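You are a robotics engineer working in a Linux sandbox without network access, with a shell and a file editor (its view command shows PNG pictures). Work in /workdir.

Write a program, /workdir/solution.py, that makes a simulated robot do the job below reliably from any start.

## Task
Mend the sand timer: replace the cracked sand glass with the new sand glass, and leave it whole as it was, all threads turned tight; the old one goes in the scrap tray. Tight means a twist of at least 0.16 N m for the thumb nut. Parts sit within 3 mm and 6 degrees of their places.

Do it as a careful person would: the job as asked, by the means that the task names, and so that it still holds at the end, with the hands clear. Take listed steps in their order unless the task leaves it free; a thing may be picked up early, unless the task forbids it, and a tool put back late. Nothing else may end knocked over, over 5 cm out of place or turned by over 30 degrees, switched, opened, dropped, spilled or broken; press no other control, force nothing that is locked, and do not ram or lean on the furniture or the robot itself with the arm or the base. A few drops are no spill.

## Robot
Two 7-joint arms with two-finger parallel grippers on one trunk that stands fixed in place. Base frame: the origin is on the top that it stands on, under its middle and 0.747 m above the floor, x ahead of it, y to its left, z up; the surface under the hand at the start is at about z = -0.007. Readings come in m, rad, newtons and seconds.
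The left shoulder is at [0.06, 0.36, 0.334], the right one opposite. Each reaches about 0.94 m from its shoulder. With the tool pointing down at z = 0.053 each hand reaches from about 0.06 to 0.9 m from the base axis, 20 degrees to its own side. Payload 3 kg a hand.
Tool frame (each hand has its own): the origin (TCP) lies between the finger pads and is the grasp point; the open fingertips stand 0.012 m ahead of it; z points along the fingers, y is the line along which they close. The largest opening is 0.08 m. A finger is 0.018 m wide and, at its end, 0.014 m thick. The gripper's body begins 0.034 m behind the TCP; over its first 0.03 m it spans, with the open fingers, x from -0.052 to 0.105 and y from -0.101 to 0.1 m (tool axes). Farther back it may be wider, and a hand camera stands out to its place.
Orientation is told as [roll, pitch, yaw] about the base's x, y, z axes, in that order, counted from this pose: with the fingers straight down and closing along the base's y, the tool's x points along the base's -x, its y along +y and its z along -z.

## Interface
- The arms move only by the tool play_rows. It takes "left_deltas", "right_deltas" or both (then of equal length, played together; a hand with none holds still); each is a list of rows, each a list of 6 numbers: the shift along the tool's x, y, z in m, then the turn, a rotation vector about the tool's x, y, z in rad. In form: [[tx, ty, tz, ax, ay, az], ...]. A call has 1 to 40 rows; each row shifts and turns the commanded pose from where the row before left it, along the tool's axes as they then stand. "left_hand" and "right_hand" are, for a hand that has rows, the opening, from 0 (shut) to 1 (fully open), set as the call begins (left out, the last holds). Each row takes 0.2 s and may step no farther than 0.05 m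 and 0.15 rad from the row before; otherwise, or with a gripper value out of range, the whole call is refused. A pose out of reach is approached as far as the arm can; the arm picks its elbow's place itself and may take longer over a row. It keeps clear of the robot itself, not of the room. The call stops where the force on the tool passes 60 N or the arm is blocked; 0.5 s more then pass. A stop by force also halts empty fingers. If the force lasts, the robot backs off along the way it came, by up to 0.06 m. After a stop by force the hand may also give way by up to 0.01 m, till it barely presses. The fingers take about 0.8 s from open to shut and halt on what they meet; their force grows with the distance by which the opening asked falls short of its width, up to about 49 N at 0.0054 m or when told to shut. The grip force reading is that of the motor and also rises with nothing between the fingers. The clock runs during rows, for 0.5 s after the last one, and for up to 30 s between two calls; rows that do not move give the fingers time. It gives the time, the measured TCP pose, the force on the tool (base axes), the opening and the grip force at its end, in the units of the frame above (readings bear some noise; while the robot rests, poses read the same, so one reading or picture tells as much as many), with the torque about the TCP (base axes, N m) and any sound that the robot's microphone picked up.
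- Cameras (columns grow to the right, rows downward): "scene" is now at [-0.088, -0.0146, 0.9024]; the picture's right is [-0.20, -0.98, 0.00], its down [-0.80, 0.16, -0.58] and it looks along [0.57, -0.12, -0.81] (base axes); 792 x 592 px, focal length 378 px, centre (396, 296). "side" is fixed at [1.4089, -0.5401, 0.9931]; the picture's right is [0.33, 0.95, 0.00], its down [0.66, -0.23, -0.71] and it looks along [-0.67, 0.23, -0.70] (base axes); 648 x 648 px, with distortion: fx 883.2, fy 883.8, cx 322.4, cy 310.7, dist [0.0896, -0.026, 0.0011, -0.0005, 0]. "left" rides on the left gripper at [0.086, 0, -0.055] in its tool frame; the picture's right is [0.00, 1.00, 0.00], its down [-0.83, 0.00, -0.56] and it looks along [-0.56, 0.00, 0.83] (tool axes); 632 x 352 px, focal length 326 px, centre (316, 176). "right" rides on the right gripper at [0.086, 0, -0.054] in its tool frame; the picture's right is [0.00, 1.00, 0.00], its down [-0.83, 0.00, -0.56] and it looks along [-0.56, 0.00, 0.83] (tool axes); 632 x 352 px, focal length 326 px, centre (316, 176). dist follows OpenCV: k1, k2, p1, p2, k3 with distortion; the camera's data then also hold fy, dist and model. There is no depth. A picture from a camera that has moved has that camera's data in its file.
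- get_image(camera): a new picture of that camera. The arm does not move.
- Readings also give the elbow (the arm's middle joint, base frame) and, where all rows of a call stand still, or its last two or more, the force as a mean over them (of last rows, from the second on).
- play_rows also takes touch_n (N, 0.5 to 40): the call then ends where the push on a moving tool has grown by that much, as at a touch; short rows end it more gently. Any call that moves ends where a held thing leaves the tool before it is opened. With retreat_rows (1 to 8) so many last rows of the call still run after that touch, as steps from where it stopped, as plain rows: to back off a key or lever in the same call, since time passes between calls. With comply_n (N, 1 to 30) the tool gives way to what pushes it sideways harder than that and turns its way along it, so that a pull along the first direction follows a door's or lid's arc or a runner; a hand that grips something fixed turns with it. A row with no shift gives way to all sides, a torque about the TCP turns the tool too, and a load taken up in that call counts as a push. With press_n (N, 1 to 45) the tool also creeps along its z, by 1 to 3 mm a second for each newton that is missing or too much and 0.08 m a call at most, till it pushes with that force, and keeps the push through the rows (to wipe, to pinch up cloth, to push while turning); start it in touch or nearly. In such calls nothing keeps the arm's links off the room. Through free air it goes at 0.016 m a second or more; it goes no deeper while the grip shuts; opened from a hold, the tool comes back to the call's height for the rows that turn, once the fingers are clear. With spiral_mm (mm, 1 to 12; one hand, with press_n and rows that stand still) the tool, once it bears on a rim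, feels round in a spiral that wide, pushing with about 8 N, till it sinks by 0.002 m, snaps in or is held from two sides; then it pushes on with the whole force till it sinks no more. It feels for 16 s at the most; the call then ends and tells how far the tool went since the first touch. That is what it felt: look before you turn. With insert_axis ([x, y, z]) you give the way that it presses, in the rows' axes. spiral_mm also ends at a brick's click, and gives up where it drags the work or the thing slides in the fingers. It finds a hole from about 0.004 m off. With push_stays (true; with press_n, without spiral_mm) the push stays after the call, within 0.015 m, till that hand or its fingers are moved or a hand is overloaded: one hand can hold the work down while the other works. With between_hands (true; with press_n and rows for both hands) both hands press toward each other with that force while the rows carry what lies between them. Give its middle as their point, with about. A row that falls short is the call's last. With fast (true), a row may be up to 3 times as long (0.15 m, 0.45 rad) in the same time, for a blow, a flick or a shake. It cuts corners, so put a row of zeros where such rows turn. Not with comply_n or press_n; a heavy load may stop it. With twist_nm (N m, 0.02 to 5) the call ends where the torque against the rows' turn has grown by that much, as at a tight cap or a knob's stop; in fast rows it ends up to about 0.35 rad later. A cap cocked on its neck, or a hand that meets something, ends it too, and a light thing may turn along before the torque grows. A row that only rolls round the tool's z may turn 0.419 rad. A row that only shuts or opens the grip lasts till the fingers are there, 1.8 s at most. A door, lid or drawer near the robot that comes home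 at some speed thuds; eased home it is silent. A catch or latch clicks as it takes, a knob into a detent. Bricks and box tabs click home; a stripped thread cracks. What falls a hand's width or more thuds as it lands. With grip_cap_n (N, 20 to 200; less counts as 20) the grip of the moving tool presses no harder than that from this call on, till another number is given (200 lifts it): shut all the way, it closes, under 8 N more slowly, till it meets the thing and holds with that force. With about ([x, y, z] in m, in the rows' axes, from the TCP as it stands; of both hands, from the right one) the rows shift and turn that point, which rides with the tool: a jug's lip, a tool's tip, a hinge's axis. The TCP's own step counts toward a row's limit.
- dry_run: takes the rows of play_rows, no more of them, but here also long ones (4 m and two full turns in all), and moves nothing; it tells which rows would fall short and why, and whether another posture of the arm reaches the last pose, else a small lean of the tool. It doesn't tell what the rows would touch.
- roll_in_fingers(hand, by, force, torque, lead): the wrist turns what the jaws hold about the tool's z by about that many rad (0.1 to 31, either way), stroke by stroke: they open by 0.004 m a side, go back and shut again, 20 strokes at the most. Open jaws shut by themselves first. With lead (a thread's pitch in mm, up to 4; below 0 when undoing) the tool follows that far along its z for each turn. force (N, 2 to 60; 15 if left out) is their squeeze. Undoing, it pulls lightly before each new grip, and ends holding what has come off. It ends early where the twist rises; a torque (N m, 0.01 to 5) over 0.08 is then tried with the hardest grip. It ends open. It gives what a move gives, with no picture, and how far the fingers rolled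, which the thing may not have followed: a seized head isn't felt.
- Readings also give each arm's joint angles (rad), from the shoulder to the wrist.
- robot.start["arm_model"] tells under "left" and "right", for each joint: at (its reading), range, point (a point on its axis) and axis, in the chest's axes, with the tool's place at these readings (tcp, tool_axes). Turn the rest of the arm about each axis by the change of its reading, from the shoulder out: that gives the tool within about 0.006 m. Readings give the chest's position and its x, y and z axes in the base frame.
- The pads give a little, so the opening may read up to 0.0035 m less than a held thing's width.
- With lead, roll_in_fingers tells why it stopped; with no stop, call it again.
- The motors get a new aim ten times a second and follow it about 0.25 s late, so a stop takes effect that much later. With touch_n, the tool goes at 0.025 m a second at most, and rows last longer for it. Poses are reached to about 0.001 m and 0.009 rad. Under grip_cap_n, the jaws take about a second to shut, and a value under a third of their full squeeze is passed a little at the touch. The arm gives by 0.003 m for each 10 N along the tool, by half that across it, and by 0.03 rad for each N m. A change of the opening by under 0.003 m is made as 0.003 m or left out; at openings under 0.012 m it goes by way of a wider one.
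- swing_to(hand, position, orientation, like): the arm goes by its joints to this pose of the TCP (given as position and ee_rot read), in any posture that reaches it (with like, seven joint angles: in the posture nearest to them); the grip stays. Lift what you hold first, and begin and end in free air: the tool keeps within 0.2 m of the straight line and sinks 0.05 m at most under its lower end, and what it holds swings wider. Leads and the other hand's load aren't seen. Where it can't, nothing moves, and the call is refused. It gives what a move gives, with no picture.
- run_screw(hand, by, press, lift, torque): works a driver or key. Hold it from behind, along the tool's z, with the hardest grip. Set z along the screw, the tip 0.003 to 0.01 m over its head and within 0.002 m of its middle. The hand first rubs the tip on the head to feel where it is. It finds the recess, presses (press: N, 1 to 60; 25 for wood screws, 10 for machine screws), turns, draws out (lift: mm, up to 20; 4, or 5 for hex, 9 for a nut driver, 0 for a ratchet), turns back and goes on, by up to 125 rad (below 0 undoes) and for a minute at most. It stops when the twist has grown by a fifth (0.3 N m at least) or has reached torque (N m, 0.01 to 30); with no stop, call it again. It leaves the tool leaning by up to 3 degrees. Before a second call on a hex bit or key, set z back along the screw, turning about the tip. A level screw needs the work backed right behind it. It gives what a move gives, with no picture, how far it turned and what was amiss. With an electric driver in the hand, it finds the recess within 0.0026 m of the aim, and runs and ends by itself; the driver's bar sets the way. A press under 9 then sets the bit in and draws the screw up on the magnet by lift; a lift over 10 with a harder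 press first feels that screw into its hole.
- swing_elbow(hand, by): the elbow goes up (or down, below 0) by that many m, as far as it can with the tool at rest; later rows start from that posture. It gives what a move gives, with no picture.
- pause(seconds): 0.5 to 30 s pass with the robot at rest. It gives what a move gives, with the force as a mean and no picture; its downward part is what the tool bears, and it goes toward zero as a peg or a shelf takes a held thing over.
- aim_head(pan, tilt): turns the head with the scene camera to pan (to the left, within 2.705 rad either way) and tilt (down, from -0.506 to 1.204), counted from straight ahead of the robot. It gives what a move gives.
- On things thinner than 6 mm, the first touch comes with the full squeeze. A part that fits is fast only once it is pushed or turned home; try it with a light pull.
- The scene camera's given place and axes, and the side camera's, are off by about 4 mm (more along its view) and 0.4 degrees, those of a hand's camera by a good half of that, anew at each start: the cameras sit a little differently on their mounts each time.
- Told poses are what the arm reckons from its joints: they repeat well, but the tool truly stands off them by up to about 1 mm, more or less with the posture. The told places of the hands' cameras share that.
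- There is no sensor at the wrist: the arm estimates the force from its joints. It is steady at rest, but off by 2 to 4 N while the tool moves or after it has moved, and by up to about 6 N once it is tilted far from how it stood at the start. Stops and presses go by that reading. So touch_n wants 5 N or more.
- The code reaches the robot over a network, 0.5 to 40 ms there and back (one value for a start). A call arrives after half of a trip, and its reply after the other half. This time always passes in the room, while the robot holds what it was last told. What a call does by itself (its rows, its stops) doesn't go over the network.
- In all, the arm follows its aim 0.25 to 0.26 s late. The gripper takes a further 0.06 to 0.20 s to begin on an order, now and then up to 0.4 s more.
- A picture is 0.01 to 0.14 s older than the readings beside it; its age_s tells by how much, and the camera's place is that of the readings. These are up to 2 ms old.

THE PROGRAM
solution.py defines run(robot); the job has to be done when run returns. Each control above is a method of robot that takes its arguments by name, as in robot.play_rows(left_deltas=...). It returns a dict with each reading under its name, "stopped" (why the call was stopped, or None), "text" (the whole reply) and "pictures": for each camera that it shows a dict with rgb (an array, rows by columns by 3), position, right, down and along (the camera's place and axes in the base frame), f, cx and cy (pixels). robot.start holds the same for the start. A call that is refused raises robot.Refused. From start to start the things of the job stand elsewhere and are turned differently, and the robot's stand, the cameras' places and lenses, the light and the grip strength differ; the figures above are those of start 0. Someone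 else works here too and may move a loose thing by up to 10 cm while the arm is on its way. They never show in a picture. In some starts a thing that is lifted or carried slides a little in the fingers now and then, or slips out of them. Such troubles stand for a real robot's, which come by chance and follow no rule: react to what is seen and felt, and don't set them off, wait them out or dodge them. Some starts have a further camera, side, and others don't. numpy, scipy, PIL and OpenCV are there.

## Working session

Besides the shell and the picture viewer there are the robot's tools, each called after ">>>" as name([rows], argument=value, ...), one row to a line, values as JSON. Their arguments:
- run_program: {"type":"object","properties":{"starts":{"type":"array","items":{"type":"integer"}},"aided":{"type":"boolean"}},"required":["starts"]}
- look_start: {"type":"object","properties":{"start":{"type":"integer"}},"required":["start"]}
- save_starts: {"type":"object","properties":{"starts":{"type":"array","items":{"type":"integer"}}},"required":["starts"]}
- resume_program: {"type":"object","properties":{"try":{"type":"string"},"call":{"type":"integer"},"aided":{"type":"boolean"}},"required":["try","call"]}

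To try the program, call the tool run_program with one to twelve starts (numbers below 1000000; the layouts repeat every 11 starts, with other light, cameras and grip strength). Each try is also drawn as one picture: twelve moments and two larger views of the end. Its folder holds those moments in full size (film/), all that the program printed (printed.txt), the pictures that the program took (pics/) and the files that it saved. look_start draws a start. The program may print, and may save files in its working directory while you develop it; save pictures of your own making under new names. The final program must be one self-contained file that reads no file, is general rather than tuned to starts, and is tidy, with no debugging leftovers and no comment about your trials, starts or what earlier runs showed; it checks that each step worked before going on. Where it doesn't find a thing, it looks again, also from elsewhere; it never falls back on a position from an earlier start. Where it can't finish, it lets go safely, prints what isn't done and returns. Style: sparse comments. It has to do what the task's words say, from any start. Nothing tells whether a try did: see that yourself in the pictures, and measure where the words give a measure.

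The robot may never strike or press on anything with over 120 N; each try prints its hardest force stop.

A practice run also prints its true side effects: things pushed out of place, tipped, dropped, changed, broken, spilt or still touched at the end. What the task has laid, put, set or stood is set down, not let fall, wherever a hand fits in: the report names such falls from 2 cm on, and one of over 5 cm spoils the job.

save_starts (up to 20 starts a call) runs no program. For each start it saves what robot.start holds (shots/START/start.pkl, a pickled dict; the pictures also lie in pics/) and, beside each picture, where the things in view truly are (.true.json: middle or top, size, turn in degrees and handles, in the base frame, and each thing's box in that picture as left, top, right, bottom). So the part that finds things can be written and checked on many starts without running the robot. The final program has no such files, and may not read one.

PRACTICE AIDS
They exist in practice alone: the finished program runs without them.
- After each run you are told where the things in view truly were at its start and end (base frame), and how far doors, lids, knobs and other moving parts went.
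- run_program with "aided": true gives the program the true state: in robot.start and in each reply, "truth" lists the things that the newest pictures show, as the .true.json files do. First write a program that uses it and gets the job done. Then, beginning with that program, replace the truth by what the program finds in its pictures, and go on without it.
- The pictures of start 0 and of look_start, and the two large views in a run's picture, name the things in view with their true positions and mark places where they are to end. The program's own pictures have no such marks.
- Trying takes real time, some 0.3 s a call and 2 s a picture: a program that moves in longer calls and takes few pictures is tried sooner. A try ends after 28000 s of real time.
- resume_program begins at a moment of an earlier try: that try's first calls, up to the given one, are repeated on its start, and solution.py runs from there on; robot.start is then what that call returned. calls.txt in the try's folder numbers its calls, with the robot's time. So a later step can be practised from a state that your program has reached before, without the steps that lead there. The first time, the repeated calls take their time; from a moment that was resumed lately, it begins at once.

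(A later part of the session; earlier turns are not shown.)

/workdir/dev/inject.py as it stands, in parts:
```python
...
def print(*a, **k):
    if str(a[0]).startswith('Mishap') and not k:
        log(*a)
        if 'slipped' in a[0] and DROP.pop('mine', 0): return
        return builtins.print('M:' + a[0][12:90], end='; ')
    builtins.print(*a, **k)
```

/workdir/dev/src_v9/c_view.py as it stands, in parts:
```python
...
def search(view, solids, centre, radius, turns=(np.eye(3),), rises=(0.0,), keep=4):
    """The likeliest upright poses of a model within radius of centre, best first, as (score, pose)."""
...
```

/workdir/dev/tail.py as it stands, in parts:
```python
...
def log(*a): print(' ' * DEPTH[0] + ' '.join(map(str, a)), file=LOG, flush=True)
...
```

```bash
cd /workdir; cat dev/tail.py; cat dev/inject.py; cat dev/m_full.py; cat v/l.sh; ls runs | tail -30
```

```text
# ================= development only
import json, traceback, time, pickle
LOG = open('log.txt', 'w')
def fm(v, k=1000, d=1): return '[' + ','.join('%.*f' % (d, x * k) for x in np.ravel(v)) + ']'
def show(x):
    if isinstance(x, Pose): return fm(x.p) + 'y%.1f' % math.degrees(x.yaw) + ('t%.1f' % math.degrees(x.tilt) if x.tilt > 0.002 else '')
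    if isinstance(x, Thing): return x.name
    if isinstance(x, (float, np.floating)): return '%.4g' % x
    if isinstance(x, np.ndarray): return fm(x)
    if isinstance(x, (tuple, list)): return '(' + ' '.join(show(y) for y in x[:6]) + ')'
    if isinstance(x, View): return 'view%d' % getattr(x, 'n', 0)
    if isinstance(x, Arm): return x.side
    if callable(x): return getattr(x, '__name__', 'f')
    return str(x)[:60]
DEPTH = [0]
def log(*a): print(' ' * DEPTH[0] + ' '.join(map(str, a)), file=LOG, flush=True)
ARM_MODEL = {'left': {'at': [0.551, 0.21869, 0.06754, 1.58563, -0.01484, 1.3371, 0.61959], 'range': [[-2.86234, 2.86234], [-1.72788, 1.72788], [-2.86234, 2.86234], [0.10472, 3.03687], [-2.86234, 2.86234], [-0.57596, 3.12414], [-3.64774, 2.07694]], 'point': [[0.06, 0.36, 0.0], [0.06, 0.36, 0.0], [0.1184, 0.3241, 0.3085], [0.184, 0.2773, 0.2906], [0.5042, 0.05, 0.2822], [0.5042, 0.05, 0.2822], [0.5758, -0.0012, 0.1753]], 'axis': [[0.0, 0.0, -1.0], [0.5236, 0.852, 0.0], [-0.1849, 0.1136, -0.9762], [0.5785, 0.8155, -0.0146], [-0.7916, 0.5657, 0.231], [0.5814, 0.8136, -0.0002], [-0.0003, 0.0005, 1.0]], 'slides': [False, False, False, False, False, False, False], 'tcp': [0.5758, -0.0013, 0.0753], 'tool_axes': [[-1.0, 0.0008, -0.0003], [0.0008, 1.0, -0.0005], [0.0003, -0.0005, -1.0]]}, 'right': {'at': [-0.17279, -0.58713, -0.05829, 2.45254, -0.03386, 1.27514, -0.21328], 'range': [[-2.86234, 2.86234], [-1.72788, 1.72788], [-2.86234, 2.86234], [0.10472, 3.03687], [-2.86234, 2.86234], [-0.57596, 3.12414], [-3.64774, 2.07694]], 'point': [[0.06, -0.36, 0.0], [0.06, -0.36, 0.0], [-0.1125, -0.3299, 0.2631], [-0.0457, -0.3464, 0.3087], [0.3363, -0.4313, 0.2759], [0.3363, -0.4313, 0.2759], [0.4224, -0.4498, 0.169]], 'axis': [[0.0, 0.0, 1.0], [0.1719, 0.9851, 0.0], [-0.5457, 0.0953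, 0.8325], [0.2194, 0.9751, 0.0323], [0.9354, -0.2009, -0.2909], [0.2099, 0.9777, -0.0001], [0.0005, -0.0002, -1.0]], 'slides': [False, False, False, False, False, False, False], 'tcp': [0.4225, -0.4498, 0.069], 'tool_axes': [[-1.0, -0.0017, -0.0005], [-0.0017, 1.0, -0.0002], [0.0005, -0.0002, -1.0]]}}
class Spy:
    def __init__(s, robot): s.r, s.start, s.Refused, s.n, s.truth, s.t, s.pics = robot, {'arm_model': ARM_MODEL, **robot.start}, robot.Refused, 0, None, 0, []
    def __getattr__(s, name):
        def call(**k):
            o = getattr(s.r, name)(**k); s.n += 1; s.t = o.get('time_s', s.t)
            s.truth = o.get('truth', s.truth)
            if name == 'play_rows':
                h = 'left' if 'left_deltas' in k else 'right'; rows = np.array(k[h + '_deltas'])
                ex = {a: b for a, b in k.items() if 'deltas' not in a}
                L = [l for l in o['text'].split('\n') if not l.startswith(('right', 'chest', 'head', 'left', 'time', 'stops so'))]
                log('.', s.n, 't%.0f' % s.t, h[0], len(rows), fm(rows[:, :3].sum(0)), '%.2f' % rows[:, 5].sum(), *['%s=%s' % (a[-5:], show(b)) for a, b in ex.items()], '> p', fm(o[h + '_position']), fm(o[h + '_ee_rot'], 57.3), 'F', fm(o[h + '_ft_force'], 1), 'Tz%.2f' % o[h + '_ft_torque'][2], 'H', fm(o[('left' if h == 'right' else 'right') + '_ft_force'], 1), 'q', fm(o[h + '_joint angles'][:3], 1, 2), 'o%.1f' % (o[h + '_opening'] * 1000), 'g%.0f' % o[h + '_gripper_force'], *[l[:110] for l in L])
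            else:
                s.pics.append(dict(n=s.n, name=name, truth=s.truth))
                log('.', s.n, name, o['text'][:200]) if name == 'dry_run' else log('.', s.n, name, *list(k.values())[:1], fm(o[k['hand'] + '_joint angles'], 1, 2) + str(o['stopped'] or '') if name == 'swing_to' else ' '.join('%s%sy%g%s' % (t['name'][:5], fm(t['centre'], d=0), t['yaw'], 't%g' % t['tilt'] if t.get('tilt') else '') for t in s.truth or [] if 'yaw' in t and 'centre' in t and t['name'][:7] not in ('timer l', 'scrap t', 'spares ')))
            return o
        return call
def trace(cls, name, pre=False, extra=None):
    f = getattr(cls, name)
    def g(self, *a, **k):
        if pre: log('>', name, *map(show, a))
        DEPTH[0] += pre
        try: r = f(self, *a, **k)
        finally: DEPTH[0] -= pre
        if not pre or r is not None: log('=', name, *map(show, a), '->', show(r), extra(self, *a) if extra else '')
        return r
    setattr(cls, name, g)
for name in 'steadied look_round survey calibrate seek take park scrap fit unscrew screw_on start_nut turn_timer tighten loosen let_go recover locate pick_up lay_down leave roll_out discard'.split():
    if hasattr(Job, name): trace(Job, name, True)
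NAMES = {'timer': ('timer frame', 0.0853, 90), 'top plate': ('top plate', 0.013, 90), 'new glass': ('new sand glass', 0.058, 0), 'cracked glass': ('cracked sand glass', 0.058, 0), 'thumb nut': ('thumb nut', 0.01, 0), 'cup': ('cup', 0.0055, 0)}
def true_of(job, thing, near=None):
    name, dz, dy = NAMES.get('thumb nut' if 'nut' in thing.name else thing.name, (thing.name, 0, 0))
    c = [t for t in job.robot.truth or [] if name in t['name'] and 'centre' in t]
    if not c: return None
    near = job.where(thing).p if near is None else near
    t = min(c, key=lambda t: np.linalg.norm(np.array(t['centre']) - near))
    return upright(np.array(t['centre']) - UP * dz, math.radians(t['yaw'] + dy)), t.get('tilt', 0)
def terr(job, thing=None, pose=None):
    thing = thing or job.frame; pose = pose or job.where(thing); t = true_of(job, thing, pose.p)
    return 'ERR%sy%.1f t%g' % (fm(pose.p - t[0].p), math.degrees(wrap(pose.yaw - t[0].yaw, thing.period or 1e-9)), t[1]) if t else ''
LAST = [0, 0]
_search = search
def search(*a, **k):
    r = _search(*a, **k); LAST[:] = r[0] if r else (0, 0); return r
trace(Job, 'recognise', extra=lambda s, v, t, *a: 's%.2f %s' % (LAST[0], show(t.pose)))
trace(Job, 'pinpoint', extra=lambda s, t, *a: show(t.pose) + ' ' + terr(s, t))
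trace(Job, 'gauge', extra=lambda s, *a: 'held ' + show(s.arm.held) + (lambda t: ' TRUE ' + fm(s.arm.pose.local(t[0].p)) + 't%g' % t[1] if t else '')(true_of(s, s.arm.load, s.arm.pose.p)))
trace(Job, 'follow', extra=lambda s, n, *a: 's%.2f rise %.2f nut %s %s' % (LAST[0], s.fitted[n] * 1000, show(s.where(n)), terr(s)))
for name in 'feel_table spot_from_afar set_down grasp nut_rise lift_nut offset seated handy scrapped stroking'.split():
    if hasattr(Job, name): trace(Job, name)
trace(Arm, 'lower')
_fp = Job.free_place
def free_place(s, part, h, st=(), *a):
    r = _fp(s, part, h, st, *a); log('= free_place', part.name, show(list(st)), show(r)); return r
Job.free_place = free_place
_play = Arm.play
def play(self, rows, **k):
    try: return _play(self, rows, **k)
    finally: log('~', fm(self.pose.p - self.aim.p))
Arm.play = play
def run(robot):
    spy = Spy(robot); job = Job(spy); t0 = time.time()
    try:
        main(job)
        print('done', spy.n, 'calls', spy.t, 's')
    except Exception as e:
        log(traceback.format_exc()); print('FAILED', spy.n, spy.t, repr(e)[:200], traceback.format_exc().strip().split('\n')[-4].strip()[-60:])
    log('mounts', *[fm(a.mount.p) + fm(Rotation.from_matrix(a.mount.R).as_rotvec(), 57.3, 2) for a in job.arms], 'real', time.time() - t0)
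    json.dump(spy.pics, open('pics.json', 'w'))
    json.dump({a.side: [a.mount.p.tolist(), a.mount.R.tolist()] for a in job.arms}, open('mounts.json', 'w'))
def main(job):
    try: job.mend()
    finally: job.persist(job.unload); job.persist(job.leave); print(job.undone(), [round(t, 2) for t in job.twists.values()])

RNG = np.random.default_rng()
DROP = dict(delay=None, t0=None)
_play2 = Arm.play
def play(self, rows, **k):
    rows = list(rows)
    if self.load and DROP['delay'] is not None and not k:
        t, z = self.robot.t, self.pose.p[2]
        DROP.setdefault('z', z)
        for i, row in enumerate(rows):
            if DROP['t0'] is None and z > DROP['z'] + 0.02: DROP['t0'] = t
            if DROP['t0'] is not None and t >= DROP['t0'] + DROP['delay']:
                DROP.update(delay=None, t0=None); DROP.pop('z')
                if i: _play2(self, rows[:i])
                load, self.load = self.load, None
                log('INJECTED DROP', load.name)
                _play2(self, [self.STILL], **{self.side + '_hand': min(1, (self.read('opening') + 0.005) / 0.08)})
                _play2(self, rows[i:i + 2] + [[0, 0, 0.012, 0, 0, 0]])
                _play2(self, [self.STILL], **{self.side + '_hand': 0.0})
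                self.load = load
                if self.read('opening') > 0.01: log('DID NOT DROP'); raise Trouble('no drop')
                DROP['mine'] = 1
                raise Dropped
            t += 0.2; z += row[2]
    return _play2(self, rows, **k)
Arm.play = play
_look = Arm.look
def look(self):
    v = _look(self); v.n = self.robot.n; v.truth = self.robot.truth; return v
Arm.look = look
def tp(p): return None if p is None else (np.array(p.p), np.array(p.R))
def save_case(job, part, views, places, found=None):
    d = dict(part=part.name, places=places, z=job.bench.z, poses={t.name: tp(t.pose) for t in job.things}, fitted={t.name: r for t, r in job.fitted.items()}, found=tp(found),
             views=[dict(n=v.n, camera=tp(v.camera), hand=tp(v.hand), covered=np.packbits(v.covered), truth=v.truth) for v in views], side=job.arm.side,
             room=np.float32(job.bench.room), heights=np.float32(job.bench.heights))
    pickle.dump(d, open('case%04d.pkl' % job.robot.n, 'wb'))
def true_fallen(job, part, views, near):
    name = NAMES['thumb nut' if 'nut' in part.name else part.name][0]
    c = [t for v in views for t in v.truth or [] if name in t['name'] and 'centre' in t]
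    if part in job.nuts:
        others = [job.where(n).apply(UP * 0.01) for n in job.nuts if n is not part]
        c = [t for t in c if min(np.linalg.norm(o - t['centre']) for o in others) > 0.008]
    return min(c, key=lambda t: np.linalg.norm(near - t['centre'])) if c else None
_hunt = Job.hunt
def hunt(job, part, views, places, *g):
    t0 = time.time(); s, pose = _hunt(job, part, views, places, *g); save_case(job, part, views, places, pose)
    m = pose.apply(UP * part.height / 2); t = true_fallen(job, part, views, m) or dict(centre=[0, 0, 0], tilt=-1); rel = job.frame.pose.local(np.array(t['centre']))
    line = '%s s%.2f e%.1f t%d/%d r%d z%d' % (part.name[:5], s, 1000 * np.linalg.norm(m - t['centre']), math.degrees(pose.tilt), t['tilt'], 1000 * np.hypot(*rel[:2]), 1000 * rel[2])
    log('HUNT', len(places), line, '%ds' % (time.time() - t0))
    if len(places) == 1: print(line.replace(' s0.',' s'), end='; ')
    return s, pose
Job.hunt = hunt
import builtins
def print(*a, **k):
    if str(a[0]).startswith('Mishap') and not k:
        log(*a)
        if 'slipped' in a[0] and DROP.pop('mine', 0): return
        return builtins.print('M:' + a[0][12:90], end='; ')
    builtins.print(*a, **k)
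SEEN = set()
_carry = Job.carry
def carry(job, part, put, to):
    if (part, put.__name__) not in SEEN and not part.astray:
        SEEN.add((part, put.__name__)); DROP.pop('z', None)
        DROP.update(delay=RNG.uniform(1.5, 5) if RNG.random() < (0.6 if part in job.nuts else 1) else None, t0=None)
    try: return _carry(job, part, put, to)
    finally: DROP.update(delay=None)
Job.carry = carry
for _n in ('park', 'fit', 'scrap', 'start_nut'): getattr(Job, _n).__name__ = _n
#!/bin/bash
# run_start fromline toline [filter]
sed -n "$2,$3p" /workdir/runs/$1/log.txt | grep -v "^ *~" | grep -v "${4:-NOTHING}" | sed -e 's/^ *//; s/ get_image .*/ img/; s/ q \[[^]]*\]//; s/(view0 view0)//; s/view0 //; s/<lambda> //; s/stopped in row \([0-9]*\) ([a-z]* hand): the force on the tool changed.*/TOUCH\1/; s/thumb nut /n/g; s/^\. \([0-9]*\) t[0-9]* [rl] [0-9]* \[[^]]*\] [-0-9.]* /\1 /; s/> p //; s/uch_n=5 //; s/  */ /g' | cut -c1-${W:-150}
048_start39
048_start41
048_start42
048_start43
049_start41
050_start41
051_start41
052_start55
052_start56
052_start57
052_start58
052_start59
052_start60
052_start61
052_start62
052_start63
052_start64
052_start65
052_start66
053_start67
053_start68
053_start69
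053_start70
053_start71
053_start72
053_start73
053_start74
053_start75
053_start76
053_start77
```

```bash
cd /workdir; cat runs/053_start74/printed.txt | cut -c1-220 | tail -40; grep -n -E "pick_up|lay_down|locate|roll_out|recover|INJ|best_hold" runs/053_start74/log.txt | cut -c1-260 | tail -70
```

```text
first s72 e1.5 t90/90 r103 z11; first s64 e1.1 t89/90 r188 z11; first s78 e1.2 t90/90 r188 z11; first s87 e1.3 t0/0 r230 z9; first s95 e1.4 t0/0 r230 z9; secon s76 e1.2 t89/90 r112 z11; secon s62 e1.4 t92/90 r187 z11; se
FAILED 1497 2731.9 Stuck("the second thumb nut can't be set upright") ~^^^^^^^^^^^^^^^
1770: > pick_up second thumb nut (0.6718 [646.3,-263.2,8.0]y146.3t24.6 0.023 0.037 [13.6,0.0,-12.3]y0.0t65.0)
1786: > lay_down second thumb nut
1802: > locate second thumb nut 0.06
1853: = locate second thumb nut 0.06 -> [630.8,-254.0,2.5]y-32.7t89.9 
1856: > pick_up second thumb nut (0.6741 [645.4,-263.7,7.9]y146.3t24.9 0.023 0.037 [13.6,0.0,-12.3]y0.0t65.0)
1871: > lay_down second thumb nut
1887: > locate second thumb nut 0.06
1936: = locate second thumb nut 0.06 -> [630.9,-254.4,2.6]y-31.8t89.7 
1944: > pick_up second thumb nut (0.6724 [645.5,-264.1,8.1]y146.6t24.7 0.023 0.037 [13.6,0.0,-12.3]y0.0t65.0)
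1958: > lay_down second thumb nut
1972:> recover second thumb nut
1973: > locate second thumb nut 0.2
2029: = locate second thumb nut 0.2 -> [655.2,-270.8,11.4]y180.0t179.3 
2032: > pick_up second thumb nut (2.826 [657.3,-272.2,6.3]y147.4t25.2 0.023 0.037 [4.4,0.0,3.5]y180.0t155.0)
2046: > lay_down second thumb nut
2064: > locate second thumb nut 0.06
2108: = locate second thumb nut 0.06 -> [679.7,-165.0,2.6]y-82.8t89.8 
2111: > pick_up second thumb nut (0.6307 [684.0,-182.0,8.1]y104.0t24.8 0.023 0.037 [13.6,0.0,-12.3]y0.0t65.0)
2125: > lay_down second thumb nut
2141: > locate second thumb nut 0.06
2194: = locate second thumb nut 0.06 -> [631.8,-254.2,2.9]y138.3t90.3 
2202: > pick_up second thumb nut (0.6774 [646.4,-263.9,8.2]y146.6t25.3 0.023 0.037 [13.6,0.0,-12.3]y0.0t65.0)
2216: > lay_down second thumb nut
2232: > locate second thumb nut 0.06
2280: = locate second thumb nut 0.06 -> [631.5,-253.9,2.5]y148.1t90.2 
2290: > pick_up second thumb nut (0.6756 [646.1,-263.7,7.9]y146.1t25.2 0.023 0.037 [13.6,0.0,-12.3]y0.0t65.0)
2304: > lay_down second thumb nut
2322: > locate second thumb nut 0.06
2376: = locate second thumb nut 0.06 -> [631.0,-253.9,2.1]y-31.7t89.6 
2379: > pick_up second thumb nut (0.6721 [645.6,-263.5,7.6]y146.6t24.6 0.023 0.037 [13.6,0.0,-12.3]y0.0t65.0)
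2393: > lay_down second thumb nut
2407:> recover second thumb nut
2408: > locate second thumb nut 0.2
2451: = locate second thumb nut 0.2 -> [673.5,-282.1,11.5]y180.0t179.3 
2454: > pick_up second thumb nut (2.817 [675.4,-283.8,12.0]y138.9t24.8 0.023 0.037 [2.1,0.0,-1.5]y180.0t155.0)
2468: > lay_down second thumb nut
2486: > locate second thumb nut 0.06
2528: = locate second thumb nut 0.06 -> [675.4,-168.8,3.1]y-65.8t89.7 
2531: > pick_up second thumb nut (0.6331 [680.9,-185.4,8.6]y108.2t24.7 0.023 0.037 [13.6,0.0,-12.3]y0.0t65.0)
2545: > lay_down second thumb nut
2563: > locate second thumb nut 0.06
2616: = locate second thumb nut 0.06 -> [631.1,-253.8,2.6]y-31.7t90.0 
2624: > pick_up second thumb nut (0.6745 [645.7,-263.5,8.1]y146.4t25.0 0.023 0.037 [13.6,0.0,-12.3]y0.0t65.0)
2638: > lay_down second thumb nut
2654: > locate second thumb nut 0.06
2706: = locate second thumb nut 0.06 -> [630.9,-253.9,2.3]y-125.6t90.0 
2714: > pick_up second thumb nut (0.6748 [645.5,-263.6,7.8]y146.5t25.0 0.023 0.037 [13.6,0.0,-12.3]y0.0t65.0)
2728: > lay_down second thumb nut
2744: > locate second thumb nut 0.06
2796: = locate second thumb nut 0.06 -> [631.1,-253.6,2.5]y147.8t90.1 
2799: > pick_up second thumb nut (0.675 [645.7,-263.5,7.9]y145.8t25.1 0.023 0.037 [13.6,0.0,-12.3]y0.0t65.0)
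2813: > lay_down second thumb nut
2829: > locate second thumb nut 0.06
2890: = locate second thumb nut 0.06 -> [631.1,-253.8,2.6]y-31.9t90.0 
2893: > pick_up second thumb nut (0.6743 [645.7,-263.5,8.1]y146.2t25.0 0.023 0.037 [13.6,0.0,-12.3]y0.0t65.0)
2908: > lay_down second thumb nut
2924: > locate second thumb nut 0.06
2973: = locate second thumb nut 0.06 -> [632.0,-254.1,2.6]y-37.9t89.8 
2981: > pick_up second thumb nut (0.6737 [646.6,-263.8,8.1]y146.6t24.8 0.023 0.037 [13.6,0.0,-12.3]y0.0t65.0)
2995: > lay_down second thumb nut
3011: > locate second thumb nut 0.06
3065: = locate second thumb nut 0.06 -> [631.5,-253.6,2.4]y-91.0t89.9 
3073: > pick_up second thumb nut (0.6743 [646.1,-263.3,7.9]y146.6t24.9 0.023 0.037 [13.6,0.0,-12.3]y0.0t65.0)
3087: > lay_down second thumb nut
3103: > locate second thumb nut 0.06
3151: = locate second thumb nut 0.06 -> [631.4,-254.1,2.6]y-31.7t89.9 
3154: > pick_up second thumb nut (0.6739 [645.9,-263.9,8.1]y146.2t24.9 0.023 0.037 [13.6,0.0,-12.3]y0.0t65.0)
3172:> lay_down second thumb nut
3212:    self.recover(part)
3217:  File "solution.py", line 1769, in recover
```

```bash
cd /workdir; W=230 v/l.sh 053_start74 1850 1890; echo ...; W=230 v/l.sh 053_start74 1930 1975; grep -n HUNT runs/053_start74/log.txt | tail -44 | awk 'NR%2==0' | cut -c1-80
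```

```text
. 867 img
= look_round [639.3,-259.8,-9.1] 0.1338 -> (view857 view860 view864 view867) 
HUNT 1 secon s0.80 e1.3 t89/90 r144 z11 18s
= locate second n0.06 -> [630.8,-254.0,2.5]y-32.7t89.9 
= seated second n-> False 
= handy second n-> False 
> pick_up second n(0.6741 [645.4,-263.7,7.9]y146.3t24.9 0.023 0.037 [13.6,0.0,-12.3]y0.0t65.0)
868 _hand=0.4625 [674.7,-259.3,124.2] [-0.1,20.4,-179.8] F [-0.6,0.1,0.4] Tz0.13 H [-0.4,-0.9,-2.0] o37.1 g0
869 [659.0,-273.0,124.2] [0.1,-24.8,146.1] F [-2.0,0.7,1.0] Tz0.13 H [-0.6,-0.9,-2.0] o37.1 g0
. 870 swing_to right [0.08,0.62,-0.01,1.68,0.29,1.20,-2.64]
871 [659.2,-273.0,44.1] [-0.1,-24.9,146.2] F [-3.2,1.1,0.4] Tz-0.03 H [-1.1,-1.0,-1.6] o37.1 g0
872 [644.8,-264.1,7.9] [-0.1,-24.9,146.2] F [-3.0,0.2,2.2] Tz0.15 H [-0.9,-1.0,-1.5] o37.1 g0
= lower [645.4,-263.7,7.9]y146.3t24.9 [350.7,-234.1,906.7] -> -0.0001481 
873 _hand=0 [644.8,-264.1,8.0] [-0.1,-24.9,146.2] F [-3.0,0.1,2.5] Tz0.15 H [-1.0,-1.0,-1.6] o22.9 g36
874 [659.4,-273.4,44.1] [-0.1,-24.9,146.2] F [-3.5,2.0,0.1] Tz-0.11 H [-0.9,-1.0,-1.5] o22.9 g36
> lay_down second thumb nut
= free_place second n([4.0,-0.0,20.2]y0.0t55.0) None
= free_place second n([-7.5,-0.0,16.9]y0.0t25.0 [-5.0,0.0,25.0]y0.0t20.1) [640.0,-260.0,-9.9]y146.5
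875 [659.1,-273.3,51.2] [-0.1,-24.9,146.2] F [-3.7,1.4,0.6] Tz-0.08 H [-0.9,-1.0,-1.5] o22.9 g36
876 [645.7,-264.4,51.9] [-0.1,-24.9,146.6] F [-2.4,1.1,0.4] Tz-0.03 H [-0.7,-1.0,-1.6] o22.9 g35
877 [646.0,-263.2,7.9] [-0.1,-24.9,146.6] F [-1.5,0.6,2.9] Tz0.14 H [-0.7,-1.1,-1.4] o22.9 g36 TOUCH24
878 [646.5,-263.2,7.9] [-0.1,-24.9,146.6] F [-1.4,0.3,2.9] Tz0.13 H [-0.8,-1.1,-1.4] o22.9 g36 TOUCH3
= lower [646.3,-264.2,3.0]y146.5t25.0 -> 0.004862 
879 _hand=0.4863 [645.7,-263.3,7.8] [-0.1,-24.9,146.6] F [-1.7,0.4,2.4] Tz0.10 H [-0.8,-1.1,-1.4] o38.9 g0
880 [645.6,-263.7,68.2] [-0.1,-24.9,146.6] F [-4.0,0.9,1.3] Tz-0.09 H [-0.7,-1.0,-1.5] o38.9 g0
> locate second n0.06
> look_round [640.2,-259.0,-9.9] 0.26
881 _hand=1 [645.7,-263.4,68.4] [-0.1,-24.9,146.6] F [-3.6,0.7,1.3] Tz-0.08 H [-0.6,-0.9,-1.6] o80.0 g0
...
. 904 swing_to right [0.11,0.37,0.04,2.19,-0.25,0.24,-2.77]
905 [674.9,-259.4,123.8] [0.0,20.1,-179.8] F [-0.6,0.9,1.0] Tz0.02 H [-0.8,-1.1,-1.5] o80.0 g0
. 906 img
= look_round [639.1,-259.8,-9.5] 0.1335 -> (view896 view899 view902 view906) 
HUNT 1 secon s0.77 e1.7 t89/90 r144 z11 14s
= locate second n0.06 -> [630.9,-254.4,2.6]y-31.8t89.7 
= seated second n-> False 
= handy second n-> False 
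907 [674.7,-259.4,143.9] [0.0,20.1,-179.8] F [0.7,1.1,1.3] Tz0.07 H [-0.8,-1.1,-1.3] o80.0 g0
908 [516.5,-610.1,420.5] [0.0,0.2,-28.7] F [0.0,1.1,0.9] Tz0.07 H [-0.9,-1.0,-1.7] o80.0 g0
. 909 swing_to right [-0.34,-0.14,-0.15,2.00,-0.02,1.27,0.01]
> pick_up second n(0.6724 [645.5,-264.1,8.1]y146.6t24.7 0.023 0.037 [13.6,0.0,-12.3]y0.0t65.0)
910 _hand=0.4625 [516.3,-609.2,419.7] [0.0,0.2,-28.6] F [-0.3,-0.1,0.7] Tz0.07 H [-1.4,-0.7,-1.1] o37.1 g0
911 [658.8,-273.2,176.8] [0.3,-24.7,146.4] F [-3.4,0.1,1.3] Tz0.11 H [-1.3,-1.2,0.0] o37.1 g0
912 [659.7,-273.3,44.0] [0.3,-24.7,146.3] F [-2.4,0.7,0.4] Tz0.21 H [-1.3,-1.2,-0.1] o37.1 g0
913 [645.5,-264.5,8.2] [0.2,-24.7,146.3] F [-3.4,0.9,2.3] Tz0.14 H [-1.4,-1.2,0.0] o37.1 g0
= lower [645.5,-264.1,8.1]y146.6t24.7 [348.5,-230.2,908.6] -> 0.000175 
914 _hand=0 [645.5,-264.5,8.2] [0.2,-24.7,146.3] F [-3.4,0.9,2.3] Tz0.15 H [-1.4,-1.2,-0.1] o22.9 g36
915 [659.1,-272.9,44.4] [0.2,-24.7,146.3] F [-3.4,0.5,0.1] Tz0.00 H [-1.2,-1.2,-0.1] o22.9 g36
> lay_down second thumb nut
= free_place second n([4.0,-0.0,20.2]y0.0t55.0) None
= free_place second n([-7.5,-0.0,16.9]y0.0t25.0 [-5.0,0.0,25.0]y0.0t20.1) [640.0,-260.0,-9.9]y146.5
916 [659.7,-273.2,51.1] [0.2,-24.6,146.3] F [-3.4,0.2,0.2] Tz-0.15 H [-1.3,-1.1,-0.1] o22.9 g36
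917 [646.1,-263.6,51.4] [0.2,-24.7,146.3] F [-3.7,0.6,1.6] Tz-0.03 H [-1.3,-1.2,0.0] o0.0 g28 stopped in row 5 (right hand): the held thing left the tool; the commanded pose is now the measured one
Mishap: the second nslipped out of the fingers
918 [646.0,-263.6,51.2] [0.2,-24.7,146.3] F [-3.7,0.7,1.6] Tz-0.02 H [-1.4,-1.1,0.0] o0.0 g28
919 _hand=0.0875 [646.0,-263.6,51.2] [0.2,-24.7,146.3] F [-3.6,0.7,1.6] Tz-0.02 H [-1.4,-1.1,0.1] o6.1 g0
920 [661.7,-274.0,92.0] [0.2,-24.7,146.3] F [-2.8,2.0,0.8] Tz0.06 H [-1.2,-1.2,0.1] o6.1 g0
> recover second thumb nut
> locate second n0.2
> look_round [639.8,-259.5,-9.9] 0.26
921 _hand=1 [661.7,-274.0,92.0] [0.2,-24.7,146.3] F [-2.9,2.0,0.8] Tz0.06 H [-1.3,-1.1,-0.1] o80.0 g0
1302:  HUNT 1 secon s0.77 e1.0 t89/90 r144 z11 6s
1413:  HUNT 1 secon s0.80 e0.7 t90/90 r154 z11 15s
1504:  HUNT 1 secon s0.79 e1.0 t89/90 r145 z11 11s
1590:  HUNT 1 secon s0.80 e0.8 t90/90 r145 z11 7s
1678:  HUNT 1 secon s0.81 e1.3 t90/90 r144 z11 13s
1766:  HUNT 1 secon s0.79 e1.2 t89/90 r145 z11 16s
1852:  HUNT 1 secon s0.80 e1.3 t89/90 r144 z11 18s
1935:  HUNT 1 secon s0.77 e1.7 t89/90 r144 z11 14s
2028:  HUNT 1 secon s1.02 e2.0 t179/180 r163 z9 13s
2107:  HUNT 1 secon s0.83 e1.4 t89/90 r190 z11 12s
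2193:  HUNT 1 secon s0.83 e1.1 t90/90 r146 z11 7s
2279:  HUNT 1 secon s0.81 e1.1 t90/90 r145 z11 7s
2375:  HUNT 1 secon s0.81 e0.6 t89/90 r145 z11 6s
2450:  HUNT 1 secon s1.02 e1.6 t179/180 r184 z9 10s
2527:  HUNT 1 secon s0.83 e1.3 t89/90 r186 z11 8s
2615:  HUNT 1 secon s0.84 e0.8 t89/90 r145 z11 7s
2705:  HUNT 1 secon s0.81 e0.6 t90/90 r145 z11 5s
2795:  HUNT 1 secon s0.81 e0.7 t90/90 r145 z11 2s
2889:  HUNT 1 secon s0.83 e0.8 t89/90 r145 z11 6s
2972:  HUNT 1 secon s0.82 e1.0 t89/90 r146 z11 5s
3064:  HUNT 1 secon s0.84 e0.9 t89/90 r145 z11 2s
3150:  HUNT 1 secon s0.82 e1.2 t89/90 r145 z11 2s
```

```bash
cd /workdir; for s in 69 70 75 76 77; do echo "=== $s"; grep -n -E "INJECTED|> (pick_up|roll_out)|= free_place|HUNT 1|Mishap" runs/053_start$s/log.txt | grep -E "top p|Mishap" | cut -c1-190 | head -${N:-22}; done
```

```text
=== 69
577: = free_place top plate () [380.0,0.0,-3.4]y47.5
841: = free_place top plate () [400.0,-40.0,-3.4]y65.3
1104: = free_place top plate () [380.0,60.0,-3.4]y40.4
1169: = free_place top plate () [380.0,60.0,-3.4]y40.4
1174: INJECTED DROP top plate
1181:Mishap: the top plate slipped out of the fingers
1231:  HUNT 1 top p s0.85 e2.0 t179/180 r117 z12 18s
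1241: > roll_out top plate
1313:  HUNT 1 top p s0.83 e449.6 t179/-1 r566 z3 17s
1323: > roll_out top plate
1404:  HUNT 1 top p s0.86 e424.0 t179/-1 r566 z3 19s
1414: > roll_out top plate
1496:  HUNT 1 top p s0.86 e1.8 t179/180 r147 z12 19s
1506: > roll_out top plate
1616:  HUNT 1 top p s0.81 e2.2 t173/174 r251 z13 8s
1629: > roll_out top plate
1723:  HUNT 1 top p s0.80 e1.9 t174/175 r252 z13 11s
1732: > roll_out top plate
1804:  HUNT 1 top p s0.79 e2.2 t179/180 r252 z12 7s
1815: > roll_out top plate
1906:  HUNT 1 top p s0.82 e1.6 t177/178 r254 z13 4s
1915: > roll_out top plate
=== 70
574: = free_place top plate () [440.0,-100.0,-2.7]y79.4
589:Mishap: the first thumb nut slipped out of the fingers
851: = free_place top plate () [440.0,-100.0,-2.7]y79.4
1128: = free_place top plate () [400.0,-120.0,-2.7]y68.8
1142:Mishap: the second thumb nut slipped out of the fingers
1315: = free_place top plate () [400.0,-120.0,-2.7]y68.8
1582: = free_place top plate () [420.0,-120.0,-2.7]y67.2
1597:Mishap: the third thumb nut slipped out of the fingers
1759: = free_place top plate () [420.0,-120.0,-2.7]y67.2
1820: = free_place top plate () [420.0,-120.0,-2.7]y67.2
1825: INJECTED DROP top plate
1832:Mishap: the top plate slipped out of the fingers
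1882:  HUNT 1 top p s0.82 e1.6 t172/172 r294 z14 18s
1891: > roll_out top plate
1963:  HUNT 1 top p s0.81 e1.3 t172/173 r295 z14 15s
1972: > roll_out top plate
2051:  HUNT 1 top p s0.82 e1.9 t172/173 r294 z14 12s
2061: > roll_out top plate
2123:  HUNT 1 top p s0.82 e1.9 t173/173 r294 z14 11s
2132: > roll_out top plate
2201:  HUNT 1 top p s0.81 e1.8 t173/173 r294 z14 15s
2210: > roll_out top plate
=== 75
547: = free_place top plate () [420.0,-360.0,-9.6]y22.1
561:Mishap: the first thumb nut slipped out of the fingers
685: = free_place top plate () [500.0,120.0,-9.6]y-73.6
949: = free_place top plate () [500.0,120.0,-9.6]y-73.6
961:Mishap: the second thumb nut slipped out of the fingers
1060: = free_place top plate () [500.0,120.0,-9.6]y-73.6
1323: = free_place top plate () [520.0,120.0,-9.6]y-84.0
1388: = free_place top plate () [520.0,120.0,-9.6]y-84.0
1393: INJECTED DROP top plate
1400:Mishap: the top plate slipped out of the fingers
1454:  HUNT 1 top p s0.84 e0.7 t179/180 r145 z13 19s
1463: > roll_out top plate
1546:  HUNT 1 top p s0.82 e590.5 t179/-1 r451 z9 22s
1557: > roll_out top plate
1621:  HUNT 1 top p s0.81 e596.0 t179/-1 r451 z9 15s
1630: > roll_out top plate
1698:  HUNT 1 top p s0.31 e452.5 t1/-1 r451 z9 15s
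1802:  HUNT 1 top p s0.34 e452.5 t0/-1 r451 z9 10s
=== 76
552: = free_place top plate () [400.0,-280.0,-6.2]y35.3
816: = free_place top plate () [400.0,-280.0,-6.2]y35.3
1086: = free_place top plate () [400.0,-280.0,-6.2]y35.3
1150: = free_place top plate () [400.0,-280.0,-6.2]y35.3
1155: INJECTED DROP top plate
1162:Mishap: the top plate slipped out of the fingers
1215:  HUNT 1 top p s0.27 e905.2 t1/180 r491 z-726 10s
1259:  HUNT 1 top p s0.14 e891.9 t179/180 r491 z-726 19s
1383:  HUNT 1 top p s0.37 e904.6 t0/180 r490 z-726 14s
=== 77
562: = free_place top plate () [420.0,-100.0,-6.8]y69.4
576:Mishap: the first thumb nut slipped out of the fingers
864: = free_place top plate () [420.0,-100.0,-6.8]y69.4
1125: = free_place top plate () [420.0,-100.0,-6.8]y80.8
1396: = free_place top plate () [420.0,-100.0,-6.8]y80.8
1410:Mishap: the third thumb nut slipped out of the fingers
1711: = free_place top plate () [420.0,-100.0,-6.8]y80.8
1777: = free_place top plate () [420.0,-100.0,-6.8]y80.8
1782: INJECTED DROP top plate
1789:Mishap: the top plate slipped out of the fingers
1851:  HUNT 1 top p s0.79 e1.6 t0/0 r116 z12 23s
1857: > pick_up top plate (0.02848 [462.4,-169.8,16.8]y75.0t10.0 0.0258 0.0398 [3.1,0.0,-23.4]y0.0t10.0)
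1875:  = free_place top plate ([1.0,-0.0,23.6]y0.0t10.0) [680.0,-580.0,-6.8]y-8.9
1912:  HUNT 1 top p s0.79 e2.0 t0/0 r348 z12 20s
1933:  HUNT 1 top p s0.81 e1.6 t0/0 r348 z12 14s
1971: = free_place top plate () [420.0,-100.0,-6.8]y80.8
2046:Mishap: the cup slipped out of the fingers
2198:Mishap: the cracked glass slipped out of the fingers
2547:Mishap: the new glass slipped out of the fingers
2718:Mishap: the cup slipped out of the fingers
2879: INJECTED DROP top plate
2886:Mishap: the top plate slipped out of the fingers
```

```bash
cd /workdir; for x in "69 1160 1182" "70 1812 1833" "75 1380 1401" "76 1142 1163" "77 2866 2887"; do set -- $x; echo "== $1"; sed -n "$2,$3p" runs/053_start$1/log.txt | grep -v "^ *~" | sed 's/ F \[.*\] o/ o/' | cut -c1-170; done
```

```text
== 69
 = lower [562.1,70.2,171.3]y24.9 -> 0.0004 
 . 540 t829 r 1 [0.0,0.0,0.0] 0.00 _hand=0 > p [562.3,70.0,171.8] [0.0,-0.1,25.0] o24.4 g59
 = grasp top plate -> True 
 . 541 t832 r 9 [0.0,0.0,-24.0] 0.00 > p [561.9,70.1,195.8] [0.0,-0.1,25.0] o24.4 g59
 . 542 t833 r 3 [0.0,0.0,-20.0] 0.00 > p [562.3,70.1,216.1] [0.0,-0.1,25.0] o24.4 g59
> park top plate
 = free_place top plate () [380.0,60.0,-3.4]y40.4
 . 543 t834 r 2 [0.0,0.0,-18.2] 0.00 > p [561.9,69.9,234.2] [0.0,-0.1,25.0] o24.4 g59
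 . 544 t834 r 1 [27.9,15.6,-0.0] -0.05 > p [530.5,71.8,233.9] [0.1,0.0,27.6] o24.4 g59
 INJECTED DROP top plate
 . 545 t836 r 1 [0.0,0.0,0.0] 0.00 _hand=0.3675 > p [530.5,72.1,233.9] [0.1,0.0,27.6] o29.4 g0
 . 546 t837 r 3 [54.7,29.7,-12.0] -0.09 > p [467.7,72.0,246.4] [0.1,-0.1,32.5] o29.4 g0
 . 547 t838 r 1 [0.0,0.0,0.0] 0.00 _hand=0 > p [468.0,71.8,246.1] [0.1,-0.1,32.5] o0.0 g46
Mishap: the top plate slipped out of the fingers
. 548 t839 r 1 [0.8,-0.3,-0.3] 0.00 > p [468.0,71.8,246.1] [0.1,-0.1,32.5] o0.0 g46
== 70
 . 855 t1379 r 1 [0.0,0.0,0.0] 0.00 _hand=0 > p [380.4,55.2,172.5] [0.0,-0.2,35.8] o24.5 g57
 = grasp top plate -> True 
 . 856 t1382 r 9 [-0.0,0.0,-24.0] 0.00 > p [380.2,55.3,196.2] [0.0,-0.2,35.8] o24.5 g57
 . 857 t1383 r 3 [-0.0,0.0,-20.0] 0.00 > p [379.9,54.9,216.2] [0.0,-0.2,35.8] o24.5 g57
> park top plate
 = free_place top plate () [420.0,-120.0,-2.7]y67.2
 . 858 t1384 r 2 [-0.0,-0.0,-18.7] 0.00 > p [380.4,55.1,235.3] [0.0,-0.3,35.8] o24.5 g57
 . 859 t1384 r 2 [19.6,-59.8,-0.0] -0.18 > p [402.2,-4.7,235.2] [-0.1,0.0,46.4] o24.5 g57
 INJECTED DROP top plate
 . 860 t1386 r 1 [0.0,0.0,0.0] 0.00 _hand=0.3688 > p [402.2,-3.9,234.8] [-0.1,0.1,46.3] o29.6 g0
 . 861 t1387 r 3 [35.6,-48.4,-12.0] -0.18 > p [415.6,-63.6,247.4] [0.0,-0.2,56.8] o29.6 g0
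 . 862 t1388 r 1 [0.0,0.0,0.0] 0.00 _hand=0 > p [415.4,-62.4,247.1] [0.0,-0.2,56.8] o0.0 g38
Mishap: the top plate slipped out of the fingers
. 863 t1389 r 1 [-0.3,0.2,-0.6] 0.00 > p [415.4,-62.4,247.1] [0.0,-0.2,56.8] o0.0 g39
== 75
 . 640 t975 l 1 [0.0,0.0,0.0] 0.00 _hand=0 > p [450.6,-39.5,165.5] [-0.2,0.0,-122.1] o24.5 g65
 = grasp top plate -> True 
 . 641 t978 l 9 [0.0,-0.0,-24.0] 0.00 > p [449.7,-39.3,189.9] [-0.2,0.0,-122.1] o24.5 g65
 . 642 t979 l 3 [0.0,-0.0,-20.0] 0.00 > p [450.5,-39.1,209.2] [-0.2,0.0,-122.1] o24.5 g65
> park top plate
 = free_place top plate () [520.0,120.0,-9.6]y-84.0
 . 643 t980 l 2 [0.0,0.0,-18.4] 0.00 > p [450.2,-38.9,227.4] [-0.2,0.0,-122.1] o24.5 g65
 . 644 t980 l 1 [29.9,-0.3,-0.0] -0.11 > p [465.4,-12.9,228.0] [-0.1,0.0,-115.8] o24.5 g65
 INJECTED DROP top plate
 . 645 t981 l 1 [0.0,0.0,0.0] 0.00 _hand=0.3688 > p [465.7,-14.1,228.0] [-0.1,0.0,-115.8] o29.4 g0
 . 646 t983 l 3 [58.7,4.3,-12.0] -0.22 > p [492.4,38.7,239.8] [0.0,0.0,-103.0] o29.4 g0
 . 647 t984 l 1 [0.0,0.0,0.0] 0.00 _hand=0 > p [492.5,38.8,239.5] [0.0,0.0,-103.0] o0.0 g49
Mishap: the top plate slipped out of the fingers
. 648 t984 l 1 [-0.0,0.2,0.0] 0.00 > p [492.5,38.8,239.5] [0.0,0.0,-103.0] o0.0 g49
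== 76
 . 531 t785 r 1 [0.0,0.0,0.0] 0.00 _hand=0 > p [496.1,74.1,168.7] [0.1,-0.1,19.4] o24.8 g45
 = grasp top plate -> True 
 . 532 t787 r 9 [-0.0,-0.0,-24.0] 0.00 > p [495.9,74.1,192.7] [0.1,-0.1,19.4] o24.8 g45
 . 533 t788 r 3 [-0.0,-0.0,-20.0] 0.00 > p [496.0,73.9,213.1] [0.1,-0.1,19.4] o24.8 g45
> park top plate
 = free_place top plate () [400.0,-280.0,-6.2]y35.3
 . 534 t789 r 2 [0.0,0.0,-18.1] 0.00 > p [495.6,73.8,230.8] [0.1,-0.1,19.4] o24.8 g45
 . 535 t790 r 1 [7.5,-29.6,-0.0] -0.02 > p [498.2,43.7,231.1] [0.1,-0.1,20.4] o24.8 g45
 INJECTED DROP top plate
 . 536 t791 r 1 [0.0,0.0,0.0] 0.00 _hand=0.3725 > p [498.3,43.7,231.2] [0.1,-0.1,20.4] o29.6 g0
 . 537 t792 r 3 [20.8,-55.5,-12.0] -0.04 > p [499.2,-15.9,243.2] [0.0,-0.1,22.8] o29.6 g0 heard: thud, thud
 . 538 t793 r 1 [0.0,0.0,0.0] 0.00 _hand=0 > p [499.2,-15.8,243.2] [0.0,-0.1,22.8] o0.0 g34
Mishap: the top plate slipped out of the fingers
. 539 t794 r 1 [0.2,-0.2,-0.5] 0.00 > p [499.2,-15.8,243.2] [0.0,-0.1,22.8] o0.0 g34
== 77
 = lower [420.3,-100.0,16.9]y81.2 -> 0.0006 
 . 1343 t2327 r 1 [0.0,0.0,0.0] 0.00 _hand=0 > p [419.9,-100.2,17.5] [0.0,-0.1,81.2] o24.8 g37
 = grasp top plate -> True 
 . 1344 t2329 r 9 [-0.0,0.0,-24.0] 0.00 > p [419.9,-99.7,40.8] [0.0,0.0,81.2] o24.8 g37
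 . 1345 t2330 r 3 [-0.0,0.0,-20.0] 0.00 > p [420.3,-100.2,61.3] [0.0,0.0,81.2] o24.8 g37
> fit top plate
 . 1346 t2332 r 6 [0.0,0.0,-135.4] 0.00 > p [420.0,-100.0,196.8] [0.0,0.0,81.2] o24.8 g37
 . 1347 t2334 r 4 [75.7,-64.5,-34.3] 0.07 > p [470.2,-186.2,231.5] [0.2,-0.1,77.4] o24.8 g37
 INJECTED DROP top plate
 . 1348 t2334 r 1 [0.0,0.0,0.0] 0.00 _hand=0.3725 > p [470.2,-186.0,231.5] [0.2,-0.1,77.4] o29.7 g0 heard: thud
 . 1349 t2336 r 3 [41.5,-27.7,-12.0] 0.03 > p [487.3,-232.6,243.6] [0.2,-0.1,75.6] o29.7 g0
 . 1350 t2337 r 1 [0.0,0.0,0.0] 0.00 _hand=0 > p [487.3,-232.6,243.5] [0.2,-0.1,75.6] o0.0 g29
Mishap: the top plate slipped out of the fingers
. 1351 t2338 r 1 [0.3,0.5,-1.0] 0.00 > p [487.3,-232.6,243.5] [0.2,-0.1,75.6] o0.0 g29
```

```bash
cd /workdir; grep -l "left the tool" runs/*/log.txt | wc -l; cat > v/slips.py <<'E'
import re,glob,sys
for f in sorted(glob.glob('/workdir/runs/*/log.txt')):
    L=[l for l in open(f) if not l.strip().startswith('~')]
    for i,l in enumerate(L):
        if 'left the tool' in l:
            g=[j for j in range(i) if '= grasp' in L[j] or '> pick_up' in L[j]]
            if not g: continue
            j=g[-1]; name=re.sub(r' ->.*| \(.*','',L[j].strip())
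            ts=[(k,re.search(r' t(\d+) ',L[k])) for k in range(j,i+1)]; ts=[(k,int(m.group(1))) for k,m in ts if m]
            P=lambda s:[float(x) for x in re.search(r'> p \[([^]]*)\]',s).group(1).split(',')]
            try: p0,p1=P(L[ts[0][0]]),P(l)
            except Exception: continue
            h=[x.strip() for x in L[i:i+140] if 'HUNT 1' in x or '= locate' in x][:1]
            print(f.split('/')[-2],name[2:28],'dt',ts[-1][1]-ts[0][1],'dxy %d z %d'%(((p0[0]-p1[0])**2+(p0[1]-p1[1])**2)**.5,p1[2]),'z0 %d'%p0[2],re.sub(r'.*-> ','',h[0])[:60] if h else '')
E
python v/slips.py
```

```text
31
014_start0 grasp thumb nut 1 dt 5 dxy 132 z 171 z0 184 
024_start12 grasp thumb nut 1 dt 7 dxy 133 z 193 z0 188 
024_start21 grasp new glass dt 1 dxy 0 z 145 z0 143 
024_start3 grasp cracked glass dt 2 dxy 0 z 307 z0 168 
024_start5 grasp top plate dt 2 dxy 121 z 211 z0 194 
025_start12 grasp thumb nut 3 dt 4 dxy 115 z 172 z0 189 
025_start12 grasp new glass dt 2 dxy 0 z 226 z0 147 
025_start2 grasp thumb nut 1 dt 2 dxy 0 z 211 z0 186 
025_start20 grasp thumb nut 1 dt 3 dxy 0 z 207 z0 182 
026_start20 grasp thumb nut 1 dt 3 dxy 0 z 201 z0 170 
042_start7 pick_up new glass dt 19 dxy 110 z 72 z0 153 
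044_start22 grasp first thumb nut dt 2 dxy 0 z 122 z0 32 HUNT 1 first s0.94 e0.7 t0/0 r223 z10 2s
044_start29 grasp cracked glass dt 24 dxy 348 z 117 z0 167 
044_start32 grasp third thumb nut dt 143 dxy 319 z 182 z0 34 
046_start44 grasp top plate dt 0 dxy 0 z 40 z0 40 HUNT 1 top p s0.81 e0.9 t0/0 r238 z13 8s
046_start44 grasp top plate dt 2 dxy 0 z 146 z0 40 HUNT 1 top p s0.82 e0.8 t0/0 r241 z13 3s
046_start44 grasp third thumb nut dt 0 dxy 0 z 29 z0 29 HUNT 1 third s1.00 e0.3 t0/0 r236 z10 1s
046_start51 grasp top plate dt 0 dxy 0 z 193 z0 193 HUNT 1 top p s0.71 e1.0 t0/0 r0 z164 15s
046_start52 grasp second thumb nut dt 7 dxy 112 z 167 z0 179 HUNT 1 secon s1.00 e1.5 t0/0 r157 z10 2s
048_start33 grasp top plate dt 1 dxy 0 z 61 z0 41 HUNT 1 top p s0.79 e2.0 t0/0 r237 z12 3s
048_start34 grasp first thumb nut dt 4 dxy 101 z 143 z0 38 HUNT 1 first s0.91 e0.6 t89/90 r315 z15 2s
048_start41 grasp cracked glass dt 0 dxy 0 z 162 z0 162 HUNT 1 crack s0.48 e0.6 t89/90 r198 z23 6s
048_start43 grasp second thumb nut dt 8 dxy 153 z 200 z0 182 HUNT 1 secon s0.88 e1.1 t0/0 r78 z10 4s
052_start55 grasp third thumb nut dt 1 dxy 0 z 52 z0 32 HUNT 1 third s0.87 e0.4 t0/0 r323 z10 3s
052_start57 grasp first thumb nut dt 14 dxy 203 z 131 z0 185 HUNT 1 first s0.88 e0.3 t0/0 r223 z10 2s
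052_start57 grasp top plate dt 0 dxy 0 z 194 z0 194 HUNT 1 top p s0.74 e1.7 t0/0 r1 z163 4s
052_start59 grasp first thumb nut dt 2 dxy 0 z 197 z0 188 HUNT 1 first s0.88 e1.5 t0/0 r43 z175 2s
052_start59 grasp new glass dt 3 dxy 0 z 285 z0 148 HUNT 1 new g s0.61 e1.8 t0/0 r179 z65 6s
052_start60 grasp first thumb nut dt 4 dxy 80 z 123 z0 36 HUNT 1 first s1.09 e1.5 t179/180 r243 z10 3s
052_start62 grasp third thumb nut dt 6 dxy 142 z 193 z0 185 HUNT 1 third s0.90 e0.8 t89/90 r238 z20 3s
052_start65 grasp second thumb nut dt 11 dxy 416 z 28 z0 183 HUNT 1 secon s0.95 e0.4 t0/0 r376 z10 2s
052_start65 grasp top plate dt 2 dxy 0 z 130 z0 41 HUNT 1 top p s0.80 e0.7 t0/0 r361 z13 4s
052_start65 grasp top plate dt 0 dxy 0 z 41 z0 41 HUNT 1 top p s0.80 e0.7 t0/0 r360 z13 6s
052_start66 grasp third thumb nut dt 4 dxy 0 z 258 z0 182 HUNT 1 third s0.85 e0.3 t0/0 r44 z177 3s
053_start74 pick_up second thumb nut dt 19 dxy 369 z 51 z0 420 HUNT 1 secon s0.80 e0.7 t90/90 r154 z11 15s
053_start74 pick_up second thumb nut dt 19 dxy 369 z 51 z0 419 HUNT 1 secon s1.02 e2.0 t179/180 r163 z9 13s
053_start74 pick_up second thumb nut dt 15 dxy 26 z 51 z0 124 HUNT 1 secon s1.02 e1.6 t179/180 r184 z9 10s
```

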